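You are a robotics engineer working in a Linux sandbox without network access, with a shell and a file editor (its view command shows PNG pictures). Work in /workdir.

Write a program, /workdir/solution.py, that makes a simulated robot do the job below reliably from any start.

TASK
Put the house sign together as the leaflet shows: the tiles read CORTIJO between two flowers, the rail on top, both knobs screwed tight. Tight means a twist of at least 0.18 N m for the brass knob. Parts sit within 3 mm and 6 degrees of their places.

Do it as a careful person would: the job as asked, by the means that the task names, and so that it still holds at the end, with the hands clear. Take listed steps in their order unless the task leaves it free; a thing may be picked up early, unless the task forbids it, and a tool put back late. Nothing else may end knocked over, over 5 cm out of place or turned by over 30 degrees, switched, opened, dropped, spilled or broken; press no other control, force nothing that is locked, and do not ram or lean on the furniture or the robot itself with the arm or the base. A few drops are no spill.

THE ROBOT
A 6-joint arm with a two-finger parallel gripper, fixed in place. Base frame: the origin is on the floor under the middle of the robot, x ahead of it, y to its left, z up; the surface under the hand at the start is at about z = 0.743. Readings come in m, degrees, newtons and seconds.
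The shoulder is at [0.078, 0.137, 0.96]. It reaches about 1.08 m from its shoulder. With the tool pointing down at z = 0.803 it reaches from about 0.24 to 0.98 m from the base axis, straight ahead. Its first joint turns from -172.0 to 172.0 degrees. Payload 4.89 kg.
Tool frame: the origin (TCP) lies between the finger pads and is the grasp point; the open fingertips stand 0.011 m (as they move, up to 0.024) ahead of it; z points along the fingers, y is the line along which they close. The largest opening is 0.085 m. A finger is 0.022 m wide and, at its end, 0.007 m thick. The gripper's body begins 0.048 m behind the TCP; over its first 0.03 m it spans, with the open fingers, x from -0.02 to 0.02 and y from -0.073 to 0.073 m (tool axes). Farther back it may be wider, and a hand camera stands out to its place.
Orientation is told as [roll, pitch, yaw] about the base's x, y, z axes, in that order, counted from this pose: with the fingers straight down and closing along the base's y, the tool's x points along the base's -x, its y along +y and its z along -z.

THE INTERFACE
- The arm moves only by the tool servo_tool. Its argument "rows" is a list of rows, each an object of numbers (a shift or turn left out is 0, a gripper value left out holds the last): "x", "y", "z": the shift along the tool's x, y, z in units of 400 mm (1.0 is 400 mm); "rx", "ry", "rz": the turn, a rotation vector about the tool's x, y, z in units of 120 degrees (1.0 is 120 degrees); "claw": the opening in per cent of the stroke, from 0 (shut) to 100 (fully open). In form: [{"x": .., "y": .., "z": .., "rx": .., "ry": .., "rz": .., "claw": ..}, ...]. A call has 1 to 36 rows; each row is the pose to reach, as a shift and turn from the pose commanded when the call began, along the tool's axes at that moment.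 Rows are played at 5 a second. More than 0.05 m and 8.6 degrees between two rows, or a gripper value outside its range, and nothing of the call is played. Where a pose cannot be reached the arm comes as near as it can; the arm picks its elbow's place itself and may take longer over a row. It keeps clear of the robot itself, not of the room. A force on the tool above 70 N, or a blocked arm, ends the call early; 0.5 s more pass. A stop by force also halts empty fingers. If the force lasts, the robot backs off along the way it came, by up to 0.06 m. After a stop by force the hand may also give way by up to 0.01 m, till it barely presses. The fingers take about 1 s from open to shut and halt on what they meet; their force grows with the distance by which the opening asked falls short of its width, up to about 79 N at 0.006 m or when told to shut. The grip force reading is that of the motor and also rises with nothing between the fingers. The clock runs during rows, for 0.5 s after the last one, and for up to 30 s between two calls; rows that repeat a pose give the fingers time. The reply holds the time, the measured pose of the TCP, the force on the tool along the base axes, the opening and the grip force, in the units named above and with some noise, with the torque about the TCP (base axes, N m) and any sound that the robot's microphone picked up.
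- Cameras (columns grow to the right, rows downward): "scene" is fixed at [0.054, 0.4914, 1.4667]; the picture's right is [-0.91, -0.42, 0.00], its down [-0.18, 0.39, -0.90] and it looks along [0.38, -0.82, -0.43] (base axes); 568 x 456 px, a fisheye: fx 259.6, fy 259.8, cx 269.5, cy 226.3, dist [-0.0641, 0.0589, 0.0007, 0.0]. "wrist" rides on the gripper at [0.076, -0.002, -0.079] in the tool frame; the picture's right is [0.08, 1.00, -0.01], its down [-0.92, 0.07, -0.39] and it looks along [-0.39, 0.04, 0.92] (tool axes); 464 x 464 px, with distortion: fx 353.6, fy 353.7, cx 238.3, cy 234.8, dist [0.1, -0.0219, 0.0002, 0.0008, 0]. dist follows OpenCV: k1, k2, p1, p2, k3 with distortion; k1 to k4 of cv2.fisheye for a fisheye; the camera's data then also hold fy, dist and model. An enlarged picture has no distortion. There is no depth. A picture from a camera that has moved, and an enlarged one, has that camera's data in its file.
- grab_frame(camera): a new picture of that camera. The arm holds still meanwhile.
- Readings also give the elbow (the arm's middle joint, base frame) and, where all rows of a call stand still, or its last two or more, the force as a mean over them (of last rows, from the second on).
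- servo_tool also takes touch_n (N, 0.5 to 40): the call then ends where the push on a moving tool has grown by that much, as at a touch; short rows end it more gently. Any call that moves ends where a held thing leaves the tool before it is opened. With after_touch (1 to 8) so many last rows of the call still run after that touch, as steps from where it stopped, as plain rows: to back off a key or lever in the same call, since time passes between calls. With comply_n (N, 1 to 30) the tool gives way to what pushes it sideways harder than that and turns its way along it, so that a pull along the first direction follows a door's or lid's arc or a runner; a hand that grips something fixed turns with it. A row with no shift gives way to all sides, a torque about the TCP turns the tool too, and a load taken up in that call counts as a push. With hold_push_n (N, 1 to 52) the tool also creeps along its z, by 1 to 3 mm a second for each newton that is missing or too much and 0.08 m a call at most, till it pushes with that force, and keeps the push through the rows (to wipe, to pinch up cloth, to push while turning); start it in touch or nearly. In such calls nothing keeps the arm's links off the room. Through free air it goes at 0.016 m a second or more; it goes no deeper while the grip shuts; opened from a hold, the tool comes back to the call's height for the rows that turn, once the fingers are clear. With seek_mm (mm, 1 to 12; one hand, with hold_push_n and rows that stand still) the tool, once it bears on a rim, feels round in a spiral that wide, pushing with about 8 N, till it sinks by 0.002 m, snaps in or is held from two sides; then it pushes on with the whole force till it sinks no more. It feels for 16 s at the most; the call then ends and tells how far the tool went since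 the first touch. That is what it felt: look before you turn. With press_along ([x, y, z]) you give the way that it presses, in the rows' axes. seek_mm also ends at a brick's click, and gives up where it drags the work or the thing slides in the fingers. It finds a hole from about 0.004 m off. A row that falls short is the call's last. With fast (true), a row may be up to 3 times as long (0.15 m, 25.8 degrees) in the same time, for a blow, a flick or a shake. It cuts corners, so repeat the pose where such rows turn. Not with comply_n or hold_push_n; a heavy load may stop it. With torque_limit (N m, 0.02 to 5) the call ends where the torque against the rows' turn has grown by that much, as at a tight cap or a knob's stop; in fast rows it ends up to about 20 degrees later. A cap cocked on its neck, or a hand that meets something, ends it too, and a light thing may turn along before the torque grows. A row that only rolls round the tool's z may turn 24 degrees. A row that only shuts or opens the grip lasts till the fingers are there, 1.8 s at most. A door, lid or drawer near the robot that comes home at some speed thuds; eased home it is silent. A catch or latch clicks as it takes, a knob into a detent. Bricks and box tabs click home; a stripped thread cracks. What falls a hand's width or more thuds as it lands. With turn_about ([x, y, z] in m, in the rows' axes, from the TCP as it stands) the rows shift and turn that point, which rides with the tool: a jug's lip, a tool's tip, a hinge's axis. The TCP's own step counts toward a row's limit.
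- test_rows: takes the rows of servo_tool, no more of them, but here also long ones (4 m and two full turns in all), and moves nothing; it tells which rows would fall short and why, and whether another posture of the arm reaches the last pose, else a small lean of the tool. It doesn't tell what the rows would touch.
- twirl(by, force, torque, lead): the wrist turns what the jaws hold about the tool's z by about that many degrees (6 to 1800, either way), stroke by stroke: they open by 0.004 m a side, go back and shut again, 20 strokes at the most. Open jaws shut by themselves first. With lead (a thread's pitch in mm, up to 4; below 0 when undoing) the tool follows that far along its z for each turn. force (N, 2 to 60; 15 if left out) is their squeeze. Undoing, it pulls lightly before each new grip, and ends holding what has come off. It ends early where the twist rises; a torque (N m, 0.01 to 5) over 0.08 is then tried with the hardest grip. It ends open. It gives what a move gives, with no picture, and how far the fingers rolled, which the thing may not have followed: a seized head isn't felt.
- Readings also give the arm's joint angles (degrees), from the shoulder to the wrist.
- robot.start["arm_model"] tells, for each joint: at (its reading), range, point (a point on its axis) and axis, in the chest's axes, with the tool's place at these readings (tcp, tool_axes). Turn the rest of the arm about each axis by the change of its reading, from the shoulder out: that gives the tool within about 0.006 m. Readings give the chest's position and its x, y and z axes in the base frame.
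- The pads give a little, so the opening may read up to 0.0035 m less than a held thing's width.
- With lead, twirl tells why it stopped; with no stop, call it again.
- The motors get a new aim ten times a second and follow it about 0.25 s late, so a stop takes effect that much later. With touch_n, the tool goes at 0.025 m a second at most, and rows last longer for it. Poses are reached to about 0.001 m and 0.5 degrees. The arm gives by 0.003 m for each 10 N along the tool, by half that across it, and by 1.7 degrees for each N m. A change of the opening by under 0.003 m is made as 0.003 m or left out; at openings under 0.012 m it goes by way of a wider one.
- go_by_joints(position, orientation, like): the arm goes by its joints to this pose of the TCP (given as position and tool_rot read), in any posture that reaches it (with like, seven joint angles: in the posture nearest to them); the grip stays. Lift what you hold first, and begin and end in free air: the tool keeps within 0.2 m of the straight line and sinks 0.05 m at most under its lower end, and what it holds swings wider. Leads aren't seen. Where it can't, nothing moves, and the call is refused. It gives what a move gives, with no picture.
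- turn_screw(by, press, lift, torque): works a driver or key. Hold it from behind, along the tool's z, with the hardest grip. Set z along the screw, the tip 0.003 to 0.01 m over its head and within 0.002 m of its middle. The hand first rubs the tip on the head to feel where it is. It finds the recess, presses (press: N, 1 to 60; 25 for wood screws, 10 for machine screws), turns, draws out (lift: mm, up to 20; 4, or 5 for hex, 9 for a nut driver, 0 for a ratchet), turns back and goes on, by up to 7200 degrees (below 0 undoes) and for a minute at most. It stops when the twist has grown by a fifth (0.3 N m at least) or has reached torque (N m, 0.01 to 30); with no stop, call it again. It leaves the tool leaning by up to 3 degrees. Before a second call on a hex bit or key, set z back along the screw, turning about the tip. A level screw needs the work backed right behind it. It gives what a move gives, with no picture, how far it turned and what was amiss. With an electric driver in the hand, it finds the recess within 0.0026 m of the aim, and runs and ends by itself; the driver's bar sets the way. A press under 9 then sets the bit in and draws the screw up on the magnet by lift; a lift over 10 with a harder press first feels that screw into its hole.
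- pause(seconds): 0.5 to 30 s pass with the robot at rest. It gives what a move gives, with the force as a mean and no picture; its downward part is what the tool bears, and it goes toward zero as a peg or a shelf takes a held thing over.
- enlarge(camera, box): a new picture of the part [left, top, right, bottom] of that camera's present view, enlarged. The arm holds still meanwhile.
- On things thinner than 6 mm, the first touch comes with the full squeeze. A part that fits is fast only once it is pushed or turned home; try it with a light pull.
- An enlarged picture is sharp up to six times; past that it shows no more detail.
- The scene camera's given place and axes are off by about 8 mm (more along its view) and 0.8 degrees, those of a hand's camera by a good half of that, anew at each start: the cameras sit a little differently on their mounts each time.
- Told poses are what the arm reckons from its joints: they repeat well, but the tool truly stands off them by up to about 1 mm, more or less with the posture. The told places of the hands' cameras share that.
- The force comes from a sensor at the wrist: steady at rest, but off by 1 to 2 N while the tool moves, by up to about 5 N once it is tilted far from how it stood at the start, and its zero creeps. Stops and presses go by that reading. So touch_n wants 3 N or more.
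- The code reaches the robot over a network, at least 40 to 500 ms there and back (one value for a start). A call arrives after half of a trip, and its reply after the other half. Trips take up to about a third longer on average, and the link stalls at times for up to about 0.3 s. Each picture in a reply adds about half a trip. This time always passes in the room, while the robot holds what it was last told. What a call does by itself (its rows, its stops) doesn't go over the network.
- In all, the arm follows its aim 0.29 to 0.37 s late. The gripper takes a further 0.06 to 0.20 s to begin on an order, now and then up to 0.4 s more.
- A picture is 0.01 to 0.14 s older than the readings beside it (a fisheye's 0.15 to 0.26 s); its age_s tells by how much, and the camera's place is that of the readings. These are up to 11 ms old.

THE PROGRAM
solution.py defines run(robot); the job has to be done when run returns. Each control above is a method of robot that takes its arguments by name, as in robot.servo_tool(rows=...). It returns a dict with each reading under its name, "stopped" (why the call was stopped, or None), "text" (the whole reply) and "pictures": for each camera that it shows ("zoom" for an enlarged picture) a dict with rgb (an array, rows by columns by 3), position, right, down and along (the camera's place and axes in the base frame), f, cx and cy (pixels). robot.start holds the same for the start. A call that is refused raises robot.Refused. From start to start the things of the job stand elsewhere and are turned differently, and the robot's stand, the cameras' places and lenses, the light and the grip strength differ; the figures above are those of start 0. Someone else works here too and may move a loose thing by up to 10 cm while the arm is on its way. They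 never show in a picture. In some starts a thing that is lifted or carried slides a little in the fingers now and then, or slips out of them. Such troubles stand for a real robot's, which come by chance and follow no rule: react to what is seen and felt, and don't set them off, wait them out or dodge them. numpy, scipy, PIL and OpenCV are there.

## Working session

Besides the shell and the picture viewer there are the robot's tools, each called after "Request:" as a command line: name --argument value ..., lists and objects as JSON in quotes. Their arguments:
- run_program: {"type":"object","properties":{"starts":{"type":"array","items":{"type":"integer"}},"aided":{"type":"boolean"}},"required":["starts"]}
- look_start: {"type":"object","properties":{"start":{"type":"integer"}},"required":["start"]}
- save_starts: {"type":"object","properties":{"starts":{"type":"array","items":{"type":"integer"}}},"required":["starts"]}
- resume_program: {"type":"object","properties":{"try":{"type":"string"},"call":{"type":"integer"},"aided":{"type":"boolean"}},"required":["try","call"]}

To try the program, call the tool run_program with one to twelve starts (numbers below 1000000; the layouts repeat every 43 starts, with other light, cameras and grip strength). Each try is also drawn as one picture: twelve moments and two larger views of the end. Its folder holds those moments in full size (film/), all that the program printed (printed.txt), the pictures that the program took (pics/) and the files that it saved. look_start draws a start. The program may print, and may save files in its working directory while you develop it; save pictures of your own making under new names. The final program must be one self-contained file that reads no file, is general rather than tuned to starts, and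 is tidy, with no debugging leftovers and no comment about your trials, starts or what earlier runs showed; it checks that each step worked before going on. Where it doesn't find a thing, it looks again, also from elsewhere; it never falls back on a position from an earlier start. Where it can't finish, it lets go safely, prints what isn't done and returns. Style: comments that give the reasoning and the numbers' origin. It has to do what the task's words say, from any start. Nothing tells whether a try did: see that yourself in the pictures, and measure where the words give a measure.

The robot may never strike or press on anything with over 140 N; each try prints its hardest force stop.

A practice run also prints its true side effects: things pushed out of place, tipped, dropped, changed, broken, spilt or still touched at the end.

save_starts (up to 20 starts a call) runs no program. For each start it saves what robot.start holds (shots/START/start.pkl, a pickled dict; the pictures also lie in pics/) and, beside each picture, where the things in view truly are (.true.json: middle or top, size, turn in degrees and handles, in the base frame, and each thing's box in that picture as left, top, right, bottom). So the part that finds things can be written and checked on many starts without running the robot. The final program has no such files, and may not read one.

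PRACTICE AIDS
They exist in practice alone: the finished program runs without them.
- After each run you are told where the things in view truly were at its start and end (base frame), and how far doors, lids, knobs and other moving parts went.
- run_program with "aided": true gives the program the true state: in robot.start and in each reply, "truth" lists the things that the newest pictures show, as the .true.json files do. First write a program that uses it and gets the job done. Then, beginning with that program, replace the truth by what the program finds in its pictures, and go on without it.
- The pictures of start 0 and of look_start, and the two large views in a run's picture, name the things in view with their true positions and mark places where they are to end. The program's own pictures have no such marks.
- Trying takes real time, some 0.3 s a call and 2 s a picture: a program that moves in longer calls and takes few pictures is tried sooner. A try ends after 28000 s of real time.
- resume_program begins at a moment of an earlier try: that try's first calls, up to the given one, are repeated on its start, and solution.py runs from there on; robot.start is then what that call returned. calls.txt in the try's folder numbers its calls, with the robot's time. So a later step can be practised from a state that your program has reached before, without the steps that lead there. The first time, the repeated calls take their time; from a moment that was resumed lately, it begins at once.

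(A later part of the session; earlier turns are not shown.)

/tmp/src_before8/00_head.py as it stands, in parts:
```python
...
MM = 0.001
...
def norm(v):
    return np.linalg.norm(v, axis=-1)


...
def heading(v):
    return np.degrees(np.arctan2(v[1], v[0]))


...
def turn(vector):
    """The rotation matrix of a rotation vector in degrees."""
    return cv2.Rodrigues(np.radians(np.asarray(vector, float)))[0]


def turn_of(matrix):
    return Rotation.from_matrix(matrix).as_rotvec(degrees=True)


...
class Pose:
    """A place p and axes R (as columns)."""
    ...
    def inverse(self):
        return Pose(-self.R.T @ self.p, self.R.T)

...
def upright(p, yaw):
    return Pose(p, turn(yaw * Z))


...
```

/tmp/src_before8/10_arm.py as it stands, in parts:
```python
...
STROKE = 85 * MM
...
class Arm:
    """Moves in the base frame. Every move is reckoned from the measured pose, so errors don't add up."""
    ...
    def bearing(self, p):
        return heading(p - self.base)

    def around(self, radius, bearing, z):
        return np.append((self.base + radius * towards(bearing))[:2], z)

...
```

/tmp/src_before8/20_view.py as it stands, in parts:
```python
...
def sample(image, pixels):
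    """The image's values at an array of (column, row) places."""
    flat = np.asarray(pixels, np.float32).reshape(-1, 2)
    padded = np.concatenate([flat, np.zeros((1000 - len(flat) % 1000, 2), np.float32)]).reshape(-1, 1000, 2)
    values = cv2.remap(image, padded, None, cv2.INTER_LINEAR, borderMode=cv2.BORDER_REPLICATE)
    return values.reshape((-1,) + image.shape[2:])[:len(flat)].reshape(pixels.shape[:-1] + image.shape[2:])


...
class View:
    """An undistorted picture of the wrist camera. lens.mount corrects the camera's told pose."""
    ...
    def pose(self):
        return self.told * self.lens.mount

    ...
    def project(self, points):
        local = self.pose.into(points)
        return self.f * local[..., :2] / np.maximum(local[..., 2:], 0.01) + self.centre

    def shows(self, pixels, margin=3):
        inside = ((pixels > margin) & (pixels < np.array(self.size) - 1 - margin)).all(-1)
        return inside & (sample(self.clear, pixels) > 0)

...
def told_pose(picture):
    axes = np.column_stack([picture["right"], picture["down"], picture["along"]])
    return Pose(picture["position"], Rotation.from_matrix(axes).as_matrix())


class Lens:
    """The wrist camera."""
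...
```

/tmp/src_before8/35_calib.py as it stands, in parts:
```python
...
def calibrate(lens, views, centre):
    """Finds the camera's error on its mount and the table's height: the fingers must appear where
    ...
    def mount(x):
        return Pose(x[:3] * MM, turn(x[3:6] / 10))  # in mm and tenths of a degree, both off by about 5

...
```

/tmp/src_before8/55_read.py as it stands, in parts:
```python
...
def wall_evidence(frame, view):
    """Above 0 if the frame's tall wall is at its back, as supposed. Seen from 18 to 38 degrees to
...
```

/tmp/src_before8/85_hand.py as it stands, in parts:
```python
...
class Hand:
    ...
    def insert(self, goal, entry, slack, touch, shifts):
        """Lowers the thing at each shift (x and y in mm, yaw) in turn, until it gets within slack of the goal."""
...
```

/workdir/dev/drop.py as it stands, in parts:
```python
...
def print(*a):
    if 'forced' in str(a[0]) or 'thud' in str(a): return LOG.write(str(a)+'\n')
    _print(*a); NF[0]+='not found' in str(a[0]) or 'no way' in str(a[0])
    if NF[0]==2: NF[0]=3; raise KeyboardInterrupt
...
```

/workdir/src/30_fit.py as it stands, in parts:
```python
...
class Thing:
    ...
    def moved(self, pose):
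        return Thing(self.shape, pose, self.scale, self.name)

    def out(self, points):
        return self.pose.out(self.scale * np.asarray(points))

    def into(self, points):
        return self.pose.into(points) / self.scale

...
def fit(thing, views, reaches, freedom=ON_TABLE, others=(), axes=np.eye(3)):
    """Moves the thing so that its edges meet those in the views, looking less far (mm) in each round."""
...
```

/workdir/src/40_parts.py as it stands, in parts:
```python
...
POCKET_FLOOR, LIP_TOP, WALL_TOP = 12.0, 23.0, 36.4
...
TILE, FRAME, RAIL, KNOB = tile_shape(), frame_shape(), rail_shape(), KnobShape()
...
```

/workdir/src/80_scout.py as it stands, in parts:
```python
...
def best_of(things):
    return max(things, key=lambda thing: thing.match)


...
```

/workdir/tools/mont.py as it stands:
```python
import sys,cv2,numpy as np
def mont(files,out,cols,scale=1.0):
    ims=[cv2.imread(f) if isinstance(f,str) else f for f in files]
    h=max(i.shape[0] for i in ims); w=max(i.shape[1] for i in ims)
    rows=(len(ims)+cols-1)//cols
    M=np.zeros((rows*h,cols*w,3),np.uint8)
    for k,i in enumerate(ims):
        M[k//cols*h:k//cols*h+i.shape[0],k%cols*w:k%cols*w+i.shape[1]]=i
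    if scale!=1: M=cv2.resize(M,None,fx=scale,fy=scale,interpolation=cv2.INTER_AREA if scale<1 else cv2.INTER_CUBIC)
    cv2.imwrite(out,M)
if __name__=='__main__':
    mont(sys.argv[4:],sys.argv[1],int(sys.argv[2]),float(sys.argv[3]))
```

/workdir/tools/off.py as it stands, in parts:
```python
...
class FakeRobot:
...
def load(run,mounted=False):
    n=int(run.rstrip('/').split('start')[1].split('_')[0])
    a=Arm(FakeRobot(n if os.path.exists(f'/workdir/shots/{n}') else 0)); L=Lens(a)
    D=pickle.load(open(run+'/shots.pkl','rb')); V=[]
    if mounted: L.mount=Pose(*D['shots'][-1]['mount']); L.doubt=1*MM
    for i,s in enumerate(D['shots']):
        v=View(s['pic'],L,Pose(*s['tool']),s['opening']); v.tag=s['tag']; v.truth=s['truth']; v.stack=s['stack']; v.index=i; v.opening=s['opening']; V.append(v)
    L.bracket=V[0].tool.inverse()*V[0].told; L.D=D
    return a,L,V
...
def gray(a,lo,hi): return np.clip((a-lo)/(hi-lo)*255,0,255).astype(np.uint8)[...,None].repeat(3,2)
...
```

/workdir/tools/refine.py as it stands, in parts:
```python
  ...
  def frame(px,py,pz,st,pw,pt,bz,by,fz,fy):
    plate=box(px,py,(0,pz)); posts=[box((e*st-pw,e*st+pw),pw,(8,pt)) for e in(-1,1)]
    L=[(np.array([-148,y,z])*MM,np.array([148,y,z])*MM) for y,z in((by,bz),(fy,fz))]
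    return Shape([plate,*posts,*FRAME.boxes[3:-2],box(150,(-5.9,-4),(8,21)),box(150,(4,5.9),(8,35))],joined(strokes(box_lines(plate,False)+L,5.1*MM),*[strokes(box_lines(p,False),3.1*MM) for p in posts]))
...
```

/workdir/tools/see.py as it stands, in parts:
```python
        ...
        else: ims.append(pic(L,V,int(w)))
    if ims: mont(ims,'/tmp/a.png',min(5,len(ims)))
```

```bash
cd /workdir && cat tools/off.py; ls runs/*/shots.pkl | wc -l; ls runs/*/shots.pkl | sed 's/runs\///; s/\/shots.pkl//' | tr '\n' ' '; cat runs/053_start454302/pics/064_zoom.json; cat runs/053_start454302/pics/001_wrist.json; nproc; free -g; df -h /workdir | tail -1; ls tools
```

```text
"""offline harness: loads src/*.py into this namespace and rebuilds Views from shots.pkl"""
import glob,pickle,sys,os,json,time
sys.path.insert(0,'/workdir/tools')
from mont import mont
for _f in sorted(glob.glob('/workdir/src/*.py')): exec(compile(open(_f).read(),_f,'exec'))
np.set_printoptions(suppress=True,precision=2,linewidth=170)
class FakeRobot:
    def __init__(s,n): s.start=pickle.load(open(f'/workdir/shots/{n}/start.pkl','rb'))
    def grab_frame(s,camera): return s.start
def load(run,mounted=False):
    n=int(run.rstrip('/').split('start')[1].split('_')[0])
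    a=Arm(FakeRobot(n if os.path.exists(f'/workdir/shots/{n}') else 0)); L=Lens(a)
    D=pickle.load(open(run+'/shots.pkl','rb')); V=[]
    if mounted: L.mount=Pose(*D['shots'][-1]['mount']); L.doubt=1*MM
    for i,s in enumerate(D['shots']):
        v=View(s['pic'],L,Pose(*s['tool']),s['opening']); v.tag=s['tag']; v.truth=s['truth']; v.stack=s['stack']; v.index=i; v.opening=s['opening']; V.append(v)
    L.bracket=V[0].tool.inverse()*V[0].told; L.D=D
    return a,L,V
def truths(V):
    d={}
    for v in V:
        for t in v.truth or []: d[t['name']+str(np.round(t['centre'],2))]=t
    return list(d.values())
def bgr(v,gamma=1,mask=False):
    im=(255*(np.clip(v.rgb if hasattr(v,'rgb') else v,0,255)[...,::-1]/255.)**gamma).astype(np.uint8).copy()
    if mask: cv2.drawContours(im,cv2.findContours(v.clear,cv2.RETR_LIST,cv2.CHAIN_APPROX_NONE)[0],-1,(255,255,0),1)
    return im
def gray(a,lo,hi): return np.clip((a-lo)/(hi-lo)*255,0,255).astype(np.uint8)[...,None].repeat(3,2)
def label(im,t): cv2.putText(im,str(t),(3,14),0,0.5,(255,255,255),3); cv2.putText(im,str(t),(3,14),0,0.5,(0,0,0),1); return im
def draw(v,things,k=1,gamma=1,crop=None,col=(0,255,0)):
    im=cv2.resize(bgr(v,gamma),None,fx=k,fy=k,interpolation=cv2.INTER_CUBIC)
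    for t in things:
        P,_=t.shape.edges(t.into(v.pose.p))
        for u in v.project(t.out(P)):
            if abs(u).max()<1e4: cv2.circle(im,tuple(np.rint(((u+.5)*k-.5)*8).astype(int)),9,col,-1,cv2.LINE_AA,3)
    return im
def load8(n):
    a,L,V=load(f'runs/008_start{n}'); p,R,z=pickle.load(open('tools/M008.pkl','rb'))[n]; L.mount=Pose(p,R); return a,L,V,z
def from_truth(t,s):
    c=np.array(t['centre']); z=t['foot_top_z'][0]; n=t['name']
    if 'frame' in n: return Thing(FRAME,upright([*c[:2],z],t['yaw']),s,n)
    if n.endswith('tile'): return Thing(TILE,upright([*c[:2],z],t['yaw']),s,n.split()[-2])
    if 'rail' in n: return Thing(RAIL,upright([*c[:2],z+RAIL_LIP*MM*s],t['yaw']),s,n)
    if 'knob' in n:
        if t['tilt']<45: return Thing(KNOB,upright([*c[:2],z],t['yaw']),s,n)
120
005_start1 007_start1 008_start0 008_start10 008_start16 008_start2 008_start4 008_start6 009_start6 011_start6 012_start6 013_start6 014_start6 015_start6 016_start1 016_start10 016_start2 016_start6 018_start0 018_start1 018_start10 018_start13 018_start16 018_start21 018_start33 018_start36 018_start4 018_start6 019_start11 019_start12 019_start14 019_start15 019_start17 019_start18 019_start19 019_start20 019_start3 019_start5 019_start7 019_start8 020_start21 020_start33 020_start8 021_start21 021_start31 022_start22 022_start29 022_start31 023_start21 024_start22 024_start24 024_start26 024_start30 025_start26 025_start27 025_start32 027_start12928 027_start17234 027_start21535 027_start25837 027_start30138 027_start34439 027_start38709 027_start43030 027_start4323 027_start47316 027_start51613 027_start8625 028_start12919 028_start17215 028_start4303 028_start8612 029_start23 029_start25 029_start28 029_start8612 040_start8612 041_start8612 042_start28 043_start25 044_start34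 044_start35 044_start37 044_start38 044_start39 044_start60201 044_start64504 044_start68807 044_start73110 044_start77414 044_start81719 044_start86022 045_start81719 046_start81719 047_start81719 048_start86022 049_start151970 049_start210322 049_start268282 049_start283123 049_start362410 049_start385338 049_start409704 049_start438956 049_start612193 049_start619203 049_start654906 049_start803769 050_start132973 050_start216489 050_start361182 050_start420268 050_start640507 050_start657711 050_start728785 050_start737210 050_start773813 050_start777073 050_start787740 050_start897864 {"position": [0.8248, 0.009, 0.9631], "right": [0.0092, 0.9972, -0.075], "down": [0.8206, 0.0353, 0.5705], "along": [0.5715, -0.0668, -0.8179], "f": 805.9, "cx": 228.1, "cy": 350.7, "age_s": 0.033}{"position": [0.4384, -0.2823, 1.1217], "right": [-0.0079, 0.9973, -0.0731], "down": [0.9058, 0.0381, 0.4218], "along": [0.4235, -0.0629, -0.9037], "f": 398.6, "cx": 236.6, "cy": 233.5, "fy": 398.7, "dist": [0.0668, 0.0002, -0.0014, 0.0, 0], "model": "radial", "age_s": 0.032}2
               total        used        free      shared  buff/cache   available
Mem:               3           0           3           0           0           3
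Swap:              0           0           0
/dev/vda        252G   18G   64G  22% /
M008.pkl
cal0.py
cover.py
ed.py
faces.pkl
hold.py
lay.py
log.sh
mkresume.py
mont.py
off.py
plantest.py
refine.py
see.py
st.py
tab.py
tab2.py
tr.py
tri0.py
v.py
x1.npy
xlib.py
```

```bash
cd /workdir && cat src/85_hand.py; sed -n 70,160p src/60_bench.py
```

```text
# ---------------------------------------------------------------- picking and placing

class Hand:
    """Takes things, carries them and sets them down, looking and feeling at each stage."""

    def __init__(self, scout):
        self.scout, self.bench, self.arm, self.lens = scout, scout.bench, scout.arm, scout.lens
        self.grasp, self.origin = None, None  # of what it holds

    def pick(self, thing, grasp):
        arm, bench = self.arm, self.bench
        bench.travel(bench.raised(thing.pose * grasp.tool), min(STROKE, grasp.opening + 0.02))
        # A last look, with the hand turned as it will grip. The middle of a long part tells only how far aside it is.
        long = thing.shape in (FRAME, RAIL)
        view = self.lens.look() if long else self.lens.look(thing.corners(), 15 * MM)
        along, spin = (0, 0) if long else (5, 0 if thing.shape is KNOB and thing.stands else 5)
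        fit(thing, [view], (4, 2, 1.2), (along, 5, 0, 0, 0, spin, 0), bench.parts(), turn(thing.pose.yaw * Z))
        if not thing.seen(0.1):
            self.scout.lose(thing)
            raise Trouble(f"the {thing.name} isn't where it was")
        tool = thing.pose * grasp.tool
        clear, above = way_up(tool, grasp.lift)
        bench.go(above, step=0.02, opening=grasp.opening)
        arrived = arm.move(clear, tool, step=5 * MM, touch_n=6) or norm(arm.pose.p - tool.p) < 2 * MM
        if not arrived:
            tips = arm.pose.out([(0, side * (arm.opening / 2 + 4 * MM), tip_reach(arm.opening)) for side in (-1, 1)])
            bench.clutter += [Thing(BUMP, Pose(tip, pad_axes(tool.R[:, 1])), 1.0) for tip in tips]
        if not arrived or not -3.5 * MM < arm.grip(0) - grasp.width < 2.5 * MM:  # the pads give by up to 3.5 mm
            felt = f"the fingers shut to {arm.opening / MM:.1f} mm" if arrived else "the hand was stopped"
            arm.grip(grasp.opening)
            arm.move(*way_up(arm.pose, grasp.lift), step=0.01)
            self.scout.lose(thing)
            raise Trouble(f"{felt} at the {thing.name}")
        # The hand may have stopped a little off; across the fingers the grip takes that up.
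        hold = grasp.hold.shifted(arm.pose.into(tool.p) * (1, 0, 1))
        bench.strike(thing)
        bench.held, self.grasp, self.origin = thing.moved(hold), grasp, thing.pose
        bench.go(arm.pose.shifted(15 * MM * Z), step=5 * MM)
        bench.go(arm.pose.at_height(above.p[2]), step=0.015)

    def tool_for(self, goal):
        return goal * self.bench.held.pose.inverse()

    def carry(self, goal):
        """Brings the thing high over the goal and sees how it sits in the fingers now."""
        arm, bench = self.arm, self.bench
        bench.travel(bench.raised(self.tool_for(goal)))
        if arm.opening < self.grasp.width - 3.5 * MM:
            raise Trouble(f"the {bench.held.name} has left the fingers")
        held, long, axes = bench.in_hand()[0], bench.held.shape is RAIL, pad_axes(arm.pose.R[:, 1])
        held.shape = WHOLE_TILE if held.shape is TILE else held.shape
        view = self.lens.look(held.corners(), 15 * MM)
        still = fit(held, [view], (1.5, 1), (0, 1, 0, 0, 0, 1 if long else 0, 0), axes=axes)
        # Things slide down. A tile shows too few edges to tell its tilt as well, and the rail's ends are out of sight.
        slid = best_of(fit(still.moved(still.pose.shifted(-sink * MM * axes[:, 2])), [view], (2, 1),
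                           (0, 0, 3, 0, 0, 0, 0), axes=axes) for sink in range(-4, 21, 4))
        fit(slid, [view], (1.5, 1), (0, 0, 3, 0, 5, 0, 0) if long else (2, 0, 3, 0, 0, 0, 0), axes=axes)
        print('  hold', (still.pose.into(slid.pose.p) * 1000).round(1), turn_of(still.pose.R.T @ slid.pose.R).round(1), '%.2f %.2f' % (still.match, slid.match), true_hold(bench))  #DEV
        has_slid = slid.match > still.match + 0.15 and norm(slid.pose.p - still.pose.p) > 2 * MM
        bench.held.pose = arm.pose.inverse() * (slid if has_slid else still).pose

    def lower(self, goal, entry, touch):
        """Straight down from entry above the goal until it touches. Returns how far short of the goal that is."""
        arm, tool = self.arm, self.tool_for(goal)
        self.bench.go(tool.shifted((entry + 5 * MM) * Z), step=0.015)
        self.bench.go(tool.shifted(entry * Z))  # a short last move is the most exact
        arm.move(arm.pose.at_height(tool.p[2] - 4 * MM), step=2 * MM, touch_n=touch)
        print('  lower', (goal.into((arm.pose * self.bench.held.pose).p) * 1000).round(1), arm.reply['stopped'])  #DEV
        return arm.pose.p[2] - tool.p[2]

    def insert(self, goal, entry, slack, touch, shifts):
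        """Lowers the thing at each shift (x and y in mm, yaw) in turn, until it gets within slack of the goal."""
        for x, y, yaw in shifts:
            short = self.lower(goal * upright((x * MM, y * MM, 0), yaw), entry, touch)
            if short < -3.5 * MM:
                raise Trouble(f"the {self.bench.held.name} has met nothing")
            if short < slack:
                return
            self.bench.go(self.arm.pose.at_height(self.tool_for(goal).p[2] + entry), step=5 * MM)
        raise Trouble(f"the {self.bench.held.name} doesn't go down into its place")

    def release(self, goal):
        """Lets go and rises. Returns the thing, entered as standing at the goal."""
        arm, bench = self.arm, self.bench
        thing, bench.held = bench.held.moved(goal), None
        if thing.shape is FRAME:
            bench.frame = thing
        else:
            bench.loose.append(thing)
        arm.grip(self.grasp.opening)
        bench.go(*map(arm.drawn_in, way_up(arm.pose, self.grasp.lift)), step=0.012)
        return thing

    def nudge(self, bar, grasps, goals):
        """Moves the frame or the rail a short way, low over the table. Tells whether there was a way to."""
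        plan = best_plan(self.bench, bar, grasps, goals)
        if plan:
            _, grasp, number = plan
            self.pick(bar, grasp)
            self.bench.go(self.tool_for(goals[number]).shifted(grasp.lift * Z), step=0.01, degrees=2)
            self.insert(goals[number], 0.015, 5 * MM, 10 if bar.shape is FRAME else 6, [(0, 0, 0)])
            self.bench.note_place(self.release(goals[number]))
        return bool(plan)

    def turn_over(self, rail):
        """Turns the rail from its back onto its lips. Tells whether there was room to."""
        arm = self.arm
        for grasp, up, down in turning_ways(self.bench, rail, rail.pose):
            self.pick(rail, grasp)
            arm.grip(arm.opening - 1.5 * MM)
            if not (arm.play(up) and arm.spin(arm.posture(down[0])[2] - arm.roll, 8) and arm.play(down)):
                raise Trouble("the rail could not be turned over")
            arm.move(arm.pose.shifted(-0.035 * Z), step=2 * MM, touch_n=4)
            show(arm, '  turned over')  #DEV
            self.scout.lose(self.release(rail.pose.turned(180 * rail.pose.R[:, 0])))
            self.scout.take_stock()
            return True
        return False

    def rearrange(self, thing):
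        """Moves a part on the table so that it is easier to fit, and sees how it has come to rest.
        Tells whether there was a way to."""
        if thing.shape is RAIL and thing.pose.R[2, 2] < -0.99 and self.turn_over(thing):
            return True
        for grasps, goals in detours(self.bench, thing):
            plan = best_plan(self.bench, thing, grasps, goals)
            if plan:
                _, grasp, number = plan
                self.pick(thing, grasp)
                self.carry(goals[number])
                if self.lower(goals[number], 0.02, 4) > 4 * MM:
                    raise Trouble(f"something is under the {thing.name}")
                self.scout.lose(self.release(goals[number]))
                self.scout.take_stock()
                return True
        return False

    def fetch(self, name, goals):
        """Takes a part so that it can go to one of the goals, and returns which. A part that lies
        on its side is stood up first, and one that is awkward to get at is first moved to a free place."""
        for _ in range(6):  # a tile that lies on its face may take five moves
            things = sorted((thing for thing in self.bench.loose if thing.name == name),
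                            key=lambda thing: (not thing.stands, norm(thing.pose.p - goals[0].p)))
            for thing in things:
                plan = best_plan(self.bench, thing, fitting_grasps(thing), goals)
                if plan:
                    self.pick(thing, plan[1])
                    return plan[2]
            if not any(map(self.rearrange, things)):
                break
        raise Trouble(f"there is no way to take the {name} to its place")

    def put_away(self):
        """After trouble: sets down what the hand still holds, or notes where it was lost."""
        arm, bench = self.arm, self.bench
        if not bench.held:
            return
        arm.feel()
        held = bench.in_hand()[0]
        axes = levelled(held.pose.R)
        if arm.opening < 3 * MM:  # thinner than any part
            bench.held = None
            self.scout.lose(held.moved(held.resting(axes, np.append(held.middle[:2], bench.table))))
            return
        places = [] if held.shape is FRAME else bench.free_places(held)
        goals = (held.resting(place.R @ turn((yaw - held.pose.yaw) * Z) @ axes, place.p)
                 for place in places for yaw in range(0, 360, 180 if held.shape is RAIL else 45))
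        goal = next((goal for goal in goals if bench.crowding(self.tool_for(goal), self.grasp, None) < 3), self.origin)
        tool = self.tool_for(goal)
        bench.travel(bench.raised(tool))
        # It may hang lower than is known, so all of the way down is felt.
        arm.move(tool.shifted(self.grasp.lift * Z), tool.shifted(-4 * MM * Z), step=4 * MM, touch_n=5)
        self.scout.lose(self.release(goal))
        self.frame = None if thing is self.frame else self.frame
        self.loose = [other for other in self.loose if other is not thing]

    def note_place(self, thing):
        self.top.add(thing.middle if thing.shape is RAIL else thing.corners())  # the rail's ends may overhang
        self.room.add(thing.corners())

    def bulk(self, tool):
        """Balls round the gripper's body, the camera and the wrist joints: their centres and radii."""
        forearm, first, _ = self.arm.posture(tool)
        palm = [(0, y * MM, -68 * MM) for y in (-45, -22, 0, 22, 45)]
        shank = [(0, 0, z * MM) for z in (-100, -140, -190)]
        joints = [self.arm.wrist(tool), forearm + self.arm.side * towards(first + 90), forearm]
        return (np.array([*tool.out(palm + shank), self.lens.at(tool).out(-12 * MM * Z), *joints]),
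                np.repeat([20, 42, 30, 60, 90], [5, 3, 1, 1, 2]) * MM)

    def outermost(self, tool):
        """Points that stick out below and to the sides: of the fingers, the camera and what is held."""
        fingers = corners(box(12, 50, (0, 24)))
        camera = self.lens.at(Pose()).out(corners(box(22, 22, (-30, 5))))
        return tool.out(np.concatenate([fingers, camera] + ([self.held.corners()] if self.held else [])))

    def has_room(self, tool):
        """Walls and the leaflet's easel may stand just outside the parts. The wrist, with the forearm
        beside it, keeps over them; the hand may stand out further the higher it is, as the easel leans back."""
        centres, radii = self.bulk(tool)
        hand = self.room.beyond(centres) + radii - 0.45 * (centres[:, 2] - self.table)
        return self.room.beyond(self.arm.wrist(tool)) < 0.04 and hand[:-3].max() < 0.05

    def crowding(self, tool, grasp, thing):
        """A cost for how near the hand comes to other things on its way down to the pose; inf if it can't get there."""
        clear, above = way_up(tool, grasp.lift)
        if (norm(swing(-Z, tool.R[:, 2])) > 65 or not self.arm.reaches(tool, above, tool.shifted(grasp.lift * Z))
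                or not self.has_room(tool)):
            return np.inf
        fingers = tool.out(np.concatenate([finger_points(round(gap / MM)) for gap in (grasp.width, grasp.opening)]))
        points, radii = joined(self.bulk(tool), (fingers, np.zeros(len(fingers))))
        if (points[:, 2] - radii).min() < self.table + 1 * MM or self.lens.at(tool).p[2] < self.table + 45 * MM:
            return np.inf
        # Nothing here overhangs but the frame's rings, so the end of the way and one place above it will do.
        points, radii = joined((points, radii), (points + clear.p - tool.p, radii))
        cost = 0.0
        for other in self.things(but=thing):
            near = slice(None) if other.distance(tool.p) < 0.09 else radii > 0
            gap = (other.distance(points[near]) - radii[near]).min()
            if gap < 0.5 * MM and other not in self.clutter:
                return np.inf
            cost += 6 * np.exp(-gap / (2 * MM)) + np.exp(-gap / (15 * MM))
        return cost

    def free_height(self):
        """3 cm above everything known, and above a frame not yet found."""
        return 0.03 + max([self.table + 0.095] + [thing.corners()[:, 2].max() for thing in self.things()])

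    def raised(self, tool):
        return self.arm.drawn_in(tool.shifted(max(0, self.free_height() - self.outermost(tool)[:, 2].min()) * Z))

    def go(self, *stations, **options):
        if not self.arm.move(*stations, **options):
            raise Trouble(f"a move ended early: {self.arm.reply['stopped'] or 'out of reach'}")

    def travel(self, goal, opening=None):
        """Up, across above everything, and down. For a wide turn the hand first comes in, away from the easel."""
        stations = [self.raised(self.arm.pose), self.raised(goal)]
        if abs(self.arm.posture(goal)[2] - self.arm.roll) > 20:
            sweep = max(norm((self.outermost(pose) - self.arm.wrist(pose))[:, :2]).max() for pose in stations)
            stations[1:1] = [self.arm.drawn_in(pose, 0.87 - sweep) for pose in stations]
        stations.append(goal)
        stations = [b for a, b in zip([self.arm.pose] + stations, stations)
                    if b is goal or norm(b.p - a.p) > 3 * MM or a.angle_to(b) > 1]
        self.go(*stations, step=0.03 if self.held else FREE_STEP, opening=opening, rest=1)

    def free_places(self, thing):
        """Level poses on the table with much room round them, at an easy distance, the best first."""
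        long = thing.shape is RAIL
        spots = Grid(self.top.outline.mean(0), 0.5, 0.02).places(self.table).reshape(-1, 3)
        places = [upright(spot, yaw) for spot in spots[self.top.beyond(spots) < 0]
                  for yaw in range(0, 180, 15 if long else 180)]
        line = np.outer(np.linspace(-RAIL_HALF, RAIL_HALF, 15) * MM if long else [0], X)
        points = np.array([place.out(line) for place in places])
        room = np.min([other.distance(points).min(1) for other in self.things(but=thing)], axis=0)
        outside = self.room.beyond(points).max(1)
        rating = np.minimum(room, 0.1) - 0.15 * abs(self.arm.radius(points.mean(1)) - 0.62) - 0.1 * outside
        best = []
        for i in np.argsort(-rating):
            if (room[i] > (0.025 if long else 0.055) and outside[i] < 0 and len(best) < (24 if long else 6)
                    and all(norm(points[i] - points[j]).max() > 0.05 for j in best)):
                best.append(i)
        return [places[i] for i in best]
```

```bash
cd /workdir && mkdir -p wall && cat > tools/wall0.py <<'E'
import sys; sys.path.insert(0,'/workdir/tools')
from off import *
for run in sorted(glob.glob('runs/0[1-5]*/shots.pkl')):
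    run=os.path.dirname(run)
    if int(run[5:8])<16: continue
    D=pickle.load(open(run+'/shots.pkl','rb'))
    S=D['shots']; tags=[s['tag'] for s in S]
    if 'find_frame' not in tags: print(run,'no'); continue
    n=max(i for i,t in enumerate(tags[:80]) if t=='find_frame') if 'find_frame' in tags[:80] else None
    st=[s for s in D.get('states',[]) if s['frame']]
    if n is None or not st: print(run,'none',len(D.get('states',[]))); continue
    keep=[dict(pic=s['pic'],tool=s['tool'],opening=s['opening'],tag=s['tag']) for s in S[:n+1]]
    f=st[0]['frame']
    tr=[t['yaw'] for s in S[:n+1] for t in s['truth'] or [] if 'frame' in t['name']]
    yaw=Pose(f['p'],turn(f['r'])).yaw
    print(run,n,round(yaw),tr[:1])
    pickle.dump(dict(shots=keep,mount=st[0]['mount'],frame=(f['p'],f['r'],f['s'])),open('wall/'+run[5:]+'.pkl','wb'))
E
python tools/wall0.py | column -c 200
cat > tools/wall1.py <<'E'
"""rebuilds the first look of a run without hooks from its pictures"""
import sys; sys.path.insert(0,'/workdir/tools')
from off import *
TRUE={118495:(.826,.173,-85),466194:(.741,.308,166),823267:(.653,.297,-169),664727:(.869,.214,-105),758642:(.717,.246,-13),624404:(.669,.261,3),250522:(.755,.326,160),454302:(.915,-.008,-92),227179:(.722,.226,20),40:(.79,.336,113),41:(.451,.762,-47),42:(.839,.259,-88)}
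def pics(run):
    fs=sorted(glob.glob(run+'/pics/*_zoom.png'),key=lambda f:int(f.split('/')[-1].split('_')[0]))
    for f in fs:
        p=json.load(open(f[:-3]+'json')); p['rgb']=cv2.imread(f)[...,::-1].copy(); p['file']=f; yield p
if __name__=='__main__':
  for n,(x,y,yaw) in TRUE.items():
    a=Arm(FakeRobot(n)); L=Lens(a)
    P=list(islice(pics(f'runs/053_start{n}'),60))
    V=[View(p,L,told_pose(p)*L.bracket.inverse(),STROKE) for p in P]
    wide=[abs(v.f-V[0].f)<1 for v in V]
    i=next(i for i in range(60) if all(wide[i:i+14]) and not wide[i+14])
    views=V[i:i+14]; b=a.bearing(np.array([x,y,0]))
    z=calibrate(L,views,a.around(0.72,b+5,0))
    V=[View(p,L,told_pose(p)*L.bracket.inverse(),STROKE) for p in P]
    fr=best_of(fit(Thing(FRAME,upright((x,y,z),yaw),s),views,(12,6,3,1.5),(15,15,0,0,0,5,.04)) for s in (.92,.97,1.03,1.09))
    fr=best_of(fit(fr.moved(fr.pose),V[i+14:i+16],r,(5,5,0,0,0,2,.01)) for r in ((2.5,1.2),(5,2.5,1.2),(15,8,4,2,1.2)))
    print(n,i,round(z,4),(fr.pose.p*1000).round(1),round(fr.pose.yaw,1),round(fr.scale,3),round(fr.match,2),L.mount.p*1000,turn_of(L.mount.R))
    tags=['spot_frame']*i+['survey']*14+['measure']*2+['find_frame']*2
    pickle.dump(dict(shots=[dict(pic=v.picture,tool=(v.tool.p,v.tool.R),opening=STROKE,tag=t) for v,t in zip(V,tags)],mount=(L.mount.p,turn_of(L.mount.R)),frame=(fr.pose.p,turn_of(fr.pose.R),fr.scale)),open(f'wall/053_start{n}.pkl','wb'))
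E
```

```text
bash: column: command not found
Exception ignored on flushing sys.stdout:
BrokenPipeError: [Errno 32] Broken pipe
```

Request:
save_starts --starts '[118495,466194,823267,664727,758642,624404,250522,454302,227179,40,41,42]'

```text
shots/118495: start.pkl, pics/000_scene.true.json, pics/000_wrist.true.json
shots/466194: start.pkl, pics/000_scene.true.json, pics/000_wrist.true.json
shots/823267: start.pkl, pics/000_scene.true.json, pics/000_wrist.true.json
shots/664727: start.pkl, pics/000_scene.true.json, pics/000_wrist.true.json
shots/758642: start.pkl, pics/000_scene.true.json, pics/000_wrist.true.json
shots/624404: start.pkl, pics/000_scene.true.json, pics/000_wrist.true.json
shots/250522: start.pkl, pics/000_scene.true.json, pics/000_wrist.true.json
shots/454302: start.pkl, pics/000_scene.true.json, pics/000_wrist.true.json
shots/227179: start.pkl, pics/000_scene.true.json, pics/000_wrist.true.json
shots/40: start.pkl, pics/000_scene.true.json, pics/000_wrist.true.json
shots/41: start.pkl, pics/000_scene.true.json, pics/000_wrist.true.json
shots/42: start.pkl, pics/000_scene.true.json, pics/000_wrist.true.json
```

```bash
cd /workdir && python tools/wall0.py | sed 's/runs\///' | paste - - - - | cut -c1-200; time python tools/wall1.py; ls wall | wc -l
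```

```text
016_start1 none 1	016_start10 22 20 [20.0]	016_start2 27 -98 [-98.0]	016_start6 27 128 [128.0]
018_start0 22 26 [26.0]	018_start1 22 3 [3.0]	018_start10 22 20 [20.0]	018_start13 22 -89 [-89.0]
018_start16 27 87 [86.0]	018_start21 22 -174 [-174.0]	018_start33 27 -105 [-105.0]	018_start36 22 -13 [-13.0]
018_start4 22 160 [160.0]	018_start6 27 128 [128.0]	019_start11 22 -1 [-1.0]	019_start12 22 177 [178.0]
019_start14 52 -80 [-80.0]	019_start15 22 111 [111.0]	019_start17 45 68 [68.0]	019_start18 27 -14 [-14.0]
019_start19 27 -81 [-81.0]	019_start20 22 -89 [-89.0]	019_start3 46 -98 [-98.0]	019_start5 27 -77 [-77.0]
019_start7 27 -92 [-92.0]	019_start8 none 1	020_start21 22 -174 [-174.0]	020_start33 27 -105 [-105.0]
020_start8 22 -11 [-11.0]	021_start21 22 -174 [-174.0]	021_start31 22 166 [166.0]	022_start22 27 -81 [-81.0]
022_start29 27 -90 [-90.0]	022_start31 22 166 [166.0]	023_start21 none 0	024_start22 27 -81 [-81.0]
024_start24 32 -170 [-170.0]	024_start26 no	024_start30 61 -85 [-85.0]	025_start26 26 -51 [-51.0]
025_start27 26 -91 [-91.0]	025_start32 26 -170 [-169.0]	027_start12928 26 -80 [-80.0]	027_start17234 26 89 [89.0]
027_start21535 26 92 [92.0]	027_start25837 26 -10 [-10.0]	027_start30138 26 -85 [-85.0]	027_start34439 26 -89 [-88.0]
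027_start38709 26 105 [105.0]	027_start43030 26 -85 [-85.0]	027_start4323 26 -165 [-165.0]	027_start47316 26 86 [86.0]
027_start51613 26 -89 [-89.0]	027_start8625 35 -85 [-85.0]	028_start12919 26 -81 [-81.0]	028_start17215 26 111 [111.0]
028_start4303 26 -98 [-98.0]	028_start8612 27 177 [177.0]	029_start23 26 -165 [-165.0]	029_start25 26 -85 [-85.0]
029_start28 49 -80 [-80.0]	029_start8612 27 178 [177.0]	040_start8612 no	041_start8612 no
042_start28 no	043_start25 no	044_start34 26 89 []	044_start35 26 92 []
044_start37 26 -10 []	044_start38 26 -85 []	044_start39 26 -88 []	044_start60201 26 3 []
044_start64504 26 160 []	044_start68807 26 -92 []	044_start73110 26 20 []	044_start77414 37 -80 []
044_start81719 26 -81 []	044_start86022 26 -81 []	045_start81719 no	046_start81719 no
047_start81719 no	048_start86022 no	049_start151970 26 -11 []	049_start210322 26 105 []
049_start268282 26 -77 []	049_start283123 26 -1 []	049_start362410 26 128 []	049_start385338 26 111 []
049_start409704 26 26 []	049_start438956 26 178 []	049_start612193 26 -98 []	049_start619203 26 -98 []
049_start654906 26 86 []	049_start803769 26 -89 []	050_start132973 26 68 []	050_start216489 26 -91 []
050_start361182 26 -85 []	050_start420268 26 -90 []	050_start640507 36 -81 []	050_start657711 26 -51 []
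050_start728785 26 -174 []	050_start737210 26 -14 []	050_start773813 26 -80 []	050_start777073 26 -89 []
050_start787740 26 -165 []	050_start897864 26 -170 []		
118495 9 0.7307 [824.6 172.5 730.7] -85.2 0.942 0.96 [-1.2   3.11 -2.27] [-0.1  -0.13  0.07]
466194 9 0.7436 [741.3 308.4 743.6] 166.2 1.004 0.96 [-1.75 -1.17  1.6 ] [-0.25 -0.23  0.39]
823267 9 0.749 [653.3 296.3 749. ] -169.5 1.055 0.93 [-2.88  5.41 -9.21] [ 0.48 -0.18 -0.04]
664727 9 0.7372 [868.3 213.7 737.2] -105.3 0.94 0.9 [0.04 3.88 7.31] [-0.29  0.33  0.28]
758642 9 0.7357 [716.6 246.  735.7] -12.6 0.945 0.94 [-0.11  0.22 -0.73] [0.49 0.39 0.59]
624404 9 0.7328 [668.  260.9 732.8] 3.4 1.061 0.92 [-4.61  0.29  8.58] [-0.06  0.5   0.36]
250522 9 0.7398 [754.3 325.7 739.8] 159.6 0.927 0.94 [-1.58  2.74 -9.52] [-0.03 -0.38 -0.27]
454302 9 0.7422 [915.5  -8.2 742.2] -91.9 1.036 0.96 [-2.75  1.3  -1.41] [ 0.28 -0.17  0.25]
227179 9 0.7301 [721.5 225.1 730.1] 19.8 0.942 0.93 [2.34 1.2  7.75] [ 0.04  0.06 -0.02]
40 9 0.739 [789.2 335.8 739. ] 113.2 0.936 0.96 [1.35 4.89 7.11] [ 0.14 -0.34 -0.06]
41 9 0.7398 [450.5 761.8 739.8] -46.7 1.074 0.94 [ 3.04  0.1  -2.15] [0.07 0.32 0.35]
42 9 0.7372 [838.8 258.9 737.2] -87.5 1.039 0.92 [ 1.17 -0.85  2.58] [ 0.38 -0.03 -0.19]
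106
real	1m59.476s
user	2m10.083s
sys	0m1.807s
```

```bash
cd /workdir && cat > tools/wall2.py <<'E'
import sys; sys.path.insert(0,'/workdir/tools')
from off import *
def wload(f):
    D=pickle.load(open(f,'rb')); a=Arm(FakeRobot(0)); L=Lens(a); L.mount=Pose(D['mount'][0],turn(D['mount'][1])); L.doubt=MM
    S=D['shots']; V=[]
    for s in S[-18:]:
        v=View(s['pic'],L,Pose(*s['tool']),s['opening']); v.tag=s['tag']; V.append(v)
    p,r,s=D['frame']
    return Thing(FRAME,Pose(p,turn(r)),s),V
if __name__=='__main__':
    R=[]
    for f in sorted(glob.glob('wall/*.pkl')):
        fr,V=wload(f); e=[wall_evidence(fr,v) for v in V]
        R.append((sum(e[:14])+3*sum(e[16:]),f[5:-4],round(sum(e[:14]),2),np.count_nonzero(e[:14]),np.round(e[16:],2),round(fr.pose.yaw)))
    for r in sorted(R)[:20]: print('%.2f'%r[0],*r[1:])
    print(np.percentile([r[0] for r in R],[10,25,50,75]))
E
python tools/wall2.py
```

```text
-8.52 019_start3 -1.86 2 [-2.47  0.25] -98
-4.91 053_start454302 -1.31 5 [-1.2  0. ] -92
-3.93 019_start14 0.75 1 [ 1.04 -2.6 ] -80
2.94 019_start17 -0.88 1 [0.38 0.9 ] 68
2.96 053_start664727 -3.26 4 [-1.31  3.38] -105
4.23 050_start657711 -2.94 3 [-1.39  3.78] -51
4.33 044_start86022 -2.8 4 [-1.07  3.45] -81
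4.50 050_start777073 -2.73 3 [-1.13  3.54] -89
4.59 028_start4303 -3.29 6 [-0.8   3.43] -98
4.70 029_start25 -3.02 4 [-1.23  3.81] -85
4.89 049_start803769 -1.7 2 [-1.45  3.65] -89
4.95 018_start33 -3.32 5 [-0.71  3.47] -105
5.03 044_start68807 -1.45 4 [-1.02  3.18] -92
5.40 050_start640507 -1.79 3 [-1.2   3.59] -81
5.65 020_start33 -3.16 5 [-0.57  3.5 ] -105
5.85 050_start361182 -2.83 4 [-0.72  3.61] -85
5.86 029_start28 -1.16 2 [-1.03  3.37] -80
6.07 050_start216489 -1.76 2 [-1.14  3.75] -91
6.41 050_start773813 0.21 2 [-0.88  2.94] -80
6.51 016_start2 -1.71 4 [-0.81  3.55] -98
[ 4.92  7.36 12.07 17.2 ]
```

```bash
cd /workdir && cat > tools/wall3.py <<'E'
import sys; sys.path.insert(0,'/workdir/tools')
from wall2 import *
R=[]
ys=np.arange(-30,30.01,0.25)
for f in sorted(glob.glob('wall/*.pkl')):
    if '019_start3.' in f or '019_start14' in f or '019_start17' in f or '024_start30' in f: continue
    fr,V=wload(f)
    for i,v in enumerate(V):
        eye=fr.into(v.pose.p)/MM
        al,ac=np.meshgrid(np.arange(-140,141,2),ys,indexing='ij')
        px=v.project(fr.out(np.dstack([al,ac,23+0*al])*MM))
        sh=v.shows(px).all(1)
        if sh.sum()<12: continue
        prof=np.log(np.median(sample(v.rgb,px[sh]).sum(-1),axis=0)+10)
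        ang=np.degrees(np.arctan2(eye[1],eye[2]-23)); pix=norm(eye-[al[sh].mean(),0,23])/v.f
        R.append((ang,pix,prof,f,i))
pickle.dump(R,open('/tmp/prof.pkl','wb'))
ims=[]
for lo,hi in ((0,0.5),(0.5,3)):
    Q=sorted([r for r in R if lo<r[1]<=hi and abs(r[0])<50],key=lambda r:r[0])
    A=np.array([r[0] for r in Q])
    rows=[Q[np.argmin(abs(A-a))][2] if abs(A-a).min()<1 else 0*ys for a in np.arange(-45,45,0.1)]
    M=np.array(rows); M=M-np.median(M,axis=1,keepdims=True)
    im=cv2.resize(gray(M,-0.9,0.5),None,fx=3,fy=1,interpolation=cv2.INTER_LINEAR)
    for a in range(-40,41,10): cv2.putText(im,str(a),(0,int((a+45)*10)+4),0,0.45,(0,0,255),1)
    for y in range(-20,21,10): cv2.putText(im,'|%d'%y,(int((y+30)*12)-1,12),0,0.45,(0,0,255),1)
    ims.append(im); print(len(Q))
cv2.imwrite('/tmp/a.png',np.hstack(ims))
E
python tools/wall3.py
```

```text
227
993
```

View /tmp/a.png

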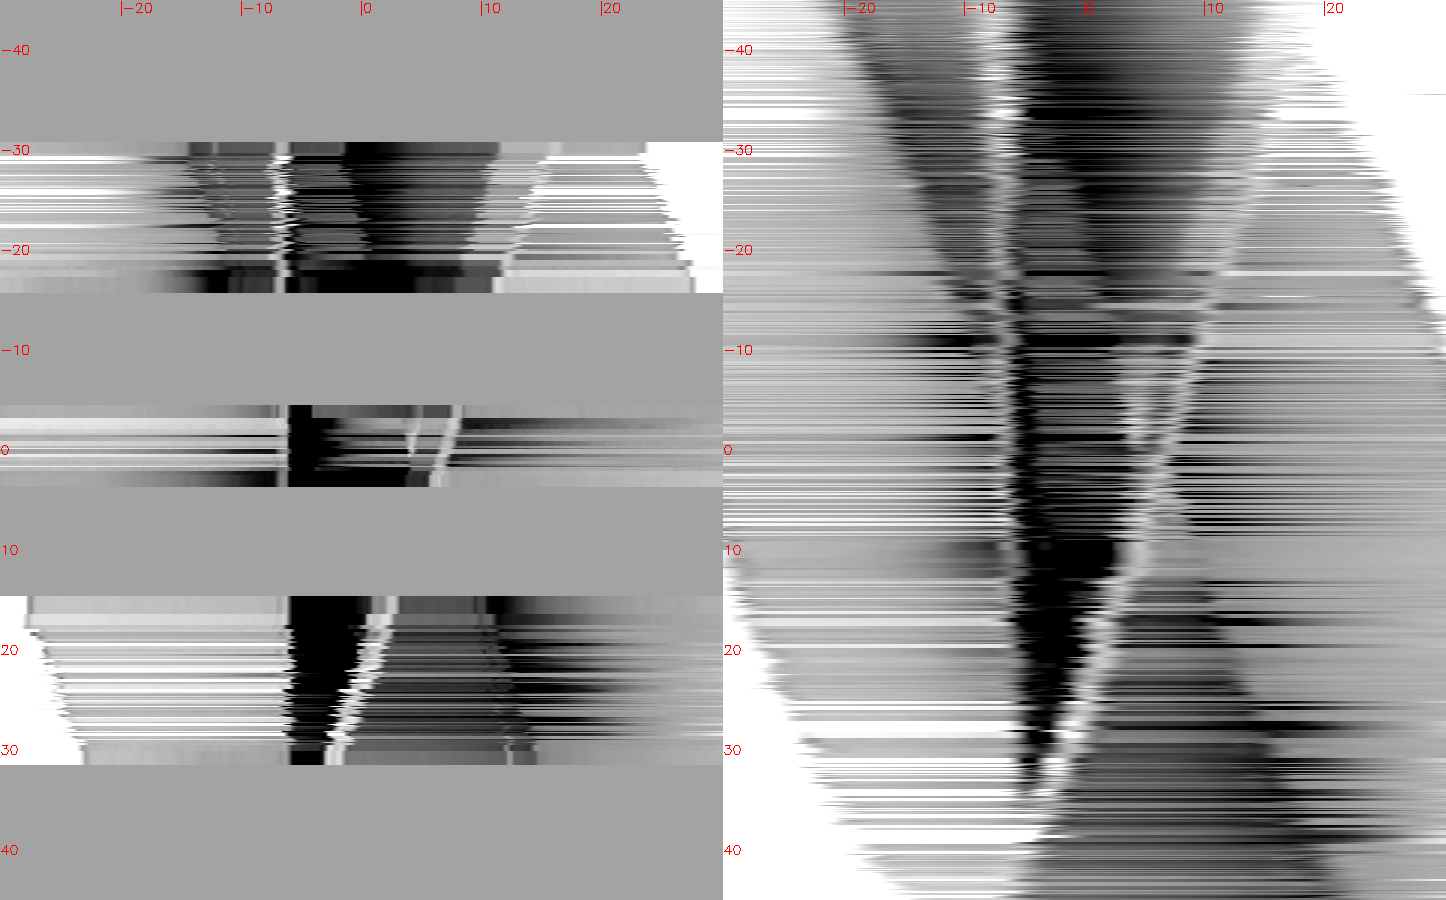

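```bash
cd /workdir && cat > tools/wall4.py <<'E'
import sys; sys.path.insert(0,'/workdir/tools')
from wall2 import *
def lines(frame,view):
    along, across = np.meshgrid(np.arange(-130, 131, 4), np.linspace(-3, 3, 25), indexing="ij")
    pixels = np.array([view.project(frame.out(np.dstack([along, y + across, z + 0 * along]) * MM))
                       for y,z in ((6.7,WALL_TOP),(-6.7,LIP_TOP),(-6.7,WALL_TOP),(6.7,LIP_TOP))])
    shown = view.shows(pixels).all((0, 2))
    eye = frame.into(view.pose.p) - WALL_TOP * MM * Z
    if shown.sum()<15: return None
    return heading(eye[:0:-1]),np.log(sample(view.rgb, pixels[:, shown]).sum(-1).mean(1) + 30)
R={}
for f in sorted(glob.glob('wall/*.pkl')):
    fr,V=wload(f); R[f[5:-4]]=[lines(fr,v) for v in V]
pickle.dump(R,open('/tmp/lines.pkl','wb'))
E
python tools/wall4.py; cat > /tmp/w5.py <<'E'
import pickle,numpy as np
np.set_printoptions(suppress=True,precision=2,linewidth=170)
R=pickle.load(open('/tmp/lines.pkl','rb'))
def ridge(p):  # peak within 1 mm over the darker... 
    return np.max([p[:,c]-np.maximum(p[:,c-8:c].min(1),p[:,c+1:c+9].min(1)) for c in range(8,17)],axis=0)
def ridge2(p): return p[:,8:17].max(1)-np.maximum(p[:,:8].min(1),p[:,17:].min(1))
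def ridge3(p): return p[:,10:15].mean(1)-(p[:,2:7].mean(1)+p[:,18:23].mean(1))/2
T={'ridge':lambda a,p:ridge(p)@[1,1,-1,-1],'ridge2':lambda a,p:ridge2(p)@[1,1,-1,-1],'ridge3':lambda a,p:ridge3(p)@[1,1,-1,-1],
 'near':lambda a,p:(p[0,10:15].mean()-p[3,10:15].mean()) if a>0 else (p[1,10:15].mean()-p[2,10:15].mean()),
 'bright':lambda a,p:p[:,10:15].mean(1)@[1,1,-1,-1]}
for k,t in T.items():
    print(k)
    rows=[];per=[]
    for n,L in R.items():
        e=np.array([t(*l) if l and 10<abs(l[0])<38 else 0 for l in L])
        rows.append((e[:14].sum()+3*e[16:].sum(),n,e[:14].sum(),np.count_nonzero(e[:14]),e[16:]))
        if n not in ('019_start3','019_start14','019_start17','024_start30'): per+=[(l[0],t(*l),i>=16) for i,l in enumerate(L) if l]
    for r in sorted(rows)[:6]: print('   %.2f %s %.2f %d %s'%r)
    per=np.array(per)
    for c in (0,1):
        print('  close' if c else '  far  ',' | '.join('%d..%d: %.2f %.2f'%(a,b,q.min(),np.median(q)) for a,b in ((-50,-38),(-38,-20),(-20,-10),(-10,-5),(5,10),(10,20),(20,38),(38,50)) for q in [per[(per[:,0]>a)&(per[:,0]<b)&(per[:,2]==c),1]] if len(q)))
E
python /tmp/w5.py
```

```text
ridge
   -0.41 019_start17 0.01 3 [-0.01 -0.13]
   0.27 019_start14 0.01 3 [0.   0.08]
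   0.52 019_start3 0.00 3 [ 0.24 -0.07]
   3.70 021_start31 1.78 5 [0.33 0.31]
   3.73 050_start728785 0.58 5 [0.14 0.91]
   3.88 019_start19 1.14 4 [0.32 0.6 ]
  far   -50..-38: -0.06 0.14 | -38..-20: -0.02 0.34 | -20..-10: -0.04 0.30 | -10..-5: 0.01 0.19 | 5..10: 0.01 0.32 | 10..20: 0.07 0.43 | 20..38: -0.05 0.37 | 38..50: -0.13 0.01
  close -38..-20: 0.12 0.56 | -20..-10: 0.45 0.55 | 10..20: 0.52 0.72 | 20..38: 0.33 0.73
ridge2
   -0.36 019_start17 0.00 3 [ 0.02 -0.14]
   0.22 019_start14 0.03 3 [-0.04  0.1 ]
   0.75 019_start3 -0.01 3 [ 0.29 -0.04]
   3.54 021_start31 1.82 5 [0.27 0.31]
   3.79 050_start728785 0.76 5 [0.11 0.9 ]
   3.94 027_start4323 0.99 4 [0.09 0.9 ]
  far   -50..-38: -0.16 0.13 | -38..-20: -0.14 0.39 | -20..-10: -0.03 0.37 | -10..-5: -0.01 0.22 | 5..10: 0.04 0.38 | 10..20: 0.07 0.44 | 20..38: -0.17 0.41 | 38..50: -0.18 0.02
  close -38..-20: 0.09 0.56 | -20..-10: 0.43 0.57 | 10..20: 0.49 0.65 | 20..38: 0.27 0.69
ridge3
   -0.39 019_start3 -0.04 3 [-0.   -0.11]
   -0.14 019_start14 -0.12 3 [-0.06  0.06]
   0.35 019_start17 0.03 3 [0.1  0.01]
   0.37 024_start30 1.36 6 [-0.3  -0.03]
   1.20 053_start466194 0.16 3 [0.03 0.32]
   1.47 050_start773813 -0.04 3 [0.21 0.29]
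  far   -50..-38: -0.55 0.12 | -38..-20: -0.43 0.30 | -20..-10: -0.08 0.38 | -10..-5: -0.23 0.93 | 5..10: 0.11 0.65 | 10..20: -0.02 0.65 | 20..38: -0.56 0.54 | 38..50: -0.56 0.11
  close -38..-20: -0.16 0.46 | -20..-10: 0.49 0.54 | 10..20: 0.29 0.81 | 20..38: -0.46 0.75
near
   -1.12 019_start14 -0.14 3 [-0.1  -0.22]
   -1.01 019_start3 -0.26 3 [ 0.12 -0.37]
   0.71 019_start17 0.44 3 [ 0.1  -0.01]
   1.71 053_start466194 0.29 3 [0.06 0.42]
   1.82 050_start773813 0.35 3 [0.38 0.11]
   1.99 029_start23 1.38 4 [0.19 0.02]
  far   -50..-38: -0.44 0.26 | -38..-20: -0.27 0.39 | -20..-10: -0.17 0.28 | -10..-5: -0.11 0.51 | 5..10: -0.22 0.17 | 10..20: 0.07 0.28 | 20..38: 0.14 0.43 | 38..50: 0.11 0.42
  close -38..-20: -0.10 0.62 | -20..-10: 0.41 0.61 | 10..20: 0.11 0.28 | 20..38: 0.01 0.27
bright
   -2.00 019_start3 -0.32 3 [-0.31 -0.25]
   -0.43 019_start14 0.50 3 [-0.13 -0.18]
   1.48 053_start466194 0.14 3 [-0.36  0.8 ]
   1.59 019_start17 0.19 3 [0.05 0.42]
   1.59 029_start23 1.76 4 [ 0.52 -0.57]
   2.06 044_start64504 -0.24 6 [0.   0.76]
  far   -50..-38: 0.11 1.12 | -38..-20: -0.14 0.84 | -20..-10: 0.05 0.56 | -10..-5: -0.23 0.70 | 5..10: -0.36 0.19 | 10..20: -0.37 0.19 | 20..38: -0.29 0.31 | 38..50: -1.53 -0.16
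  close -38..-20: 0.10 1.11 | -20..-10: 1.04 1.19 | 10..20: -0.13 0.23 | 20..38: -0.71 0.18
```

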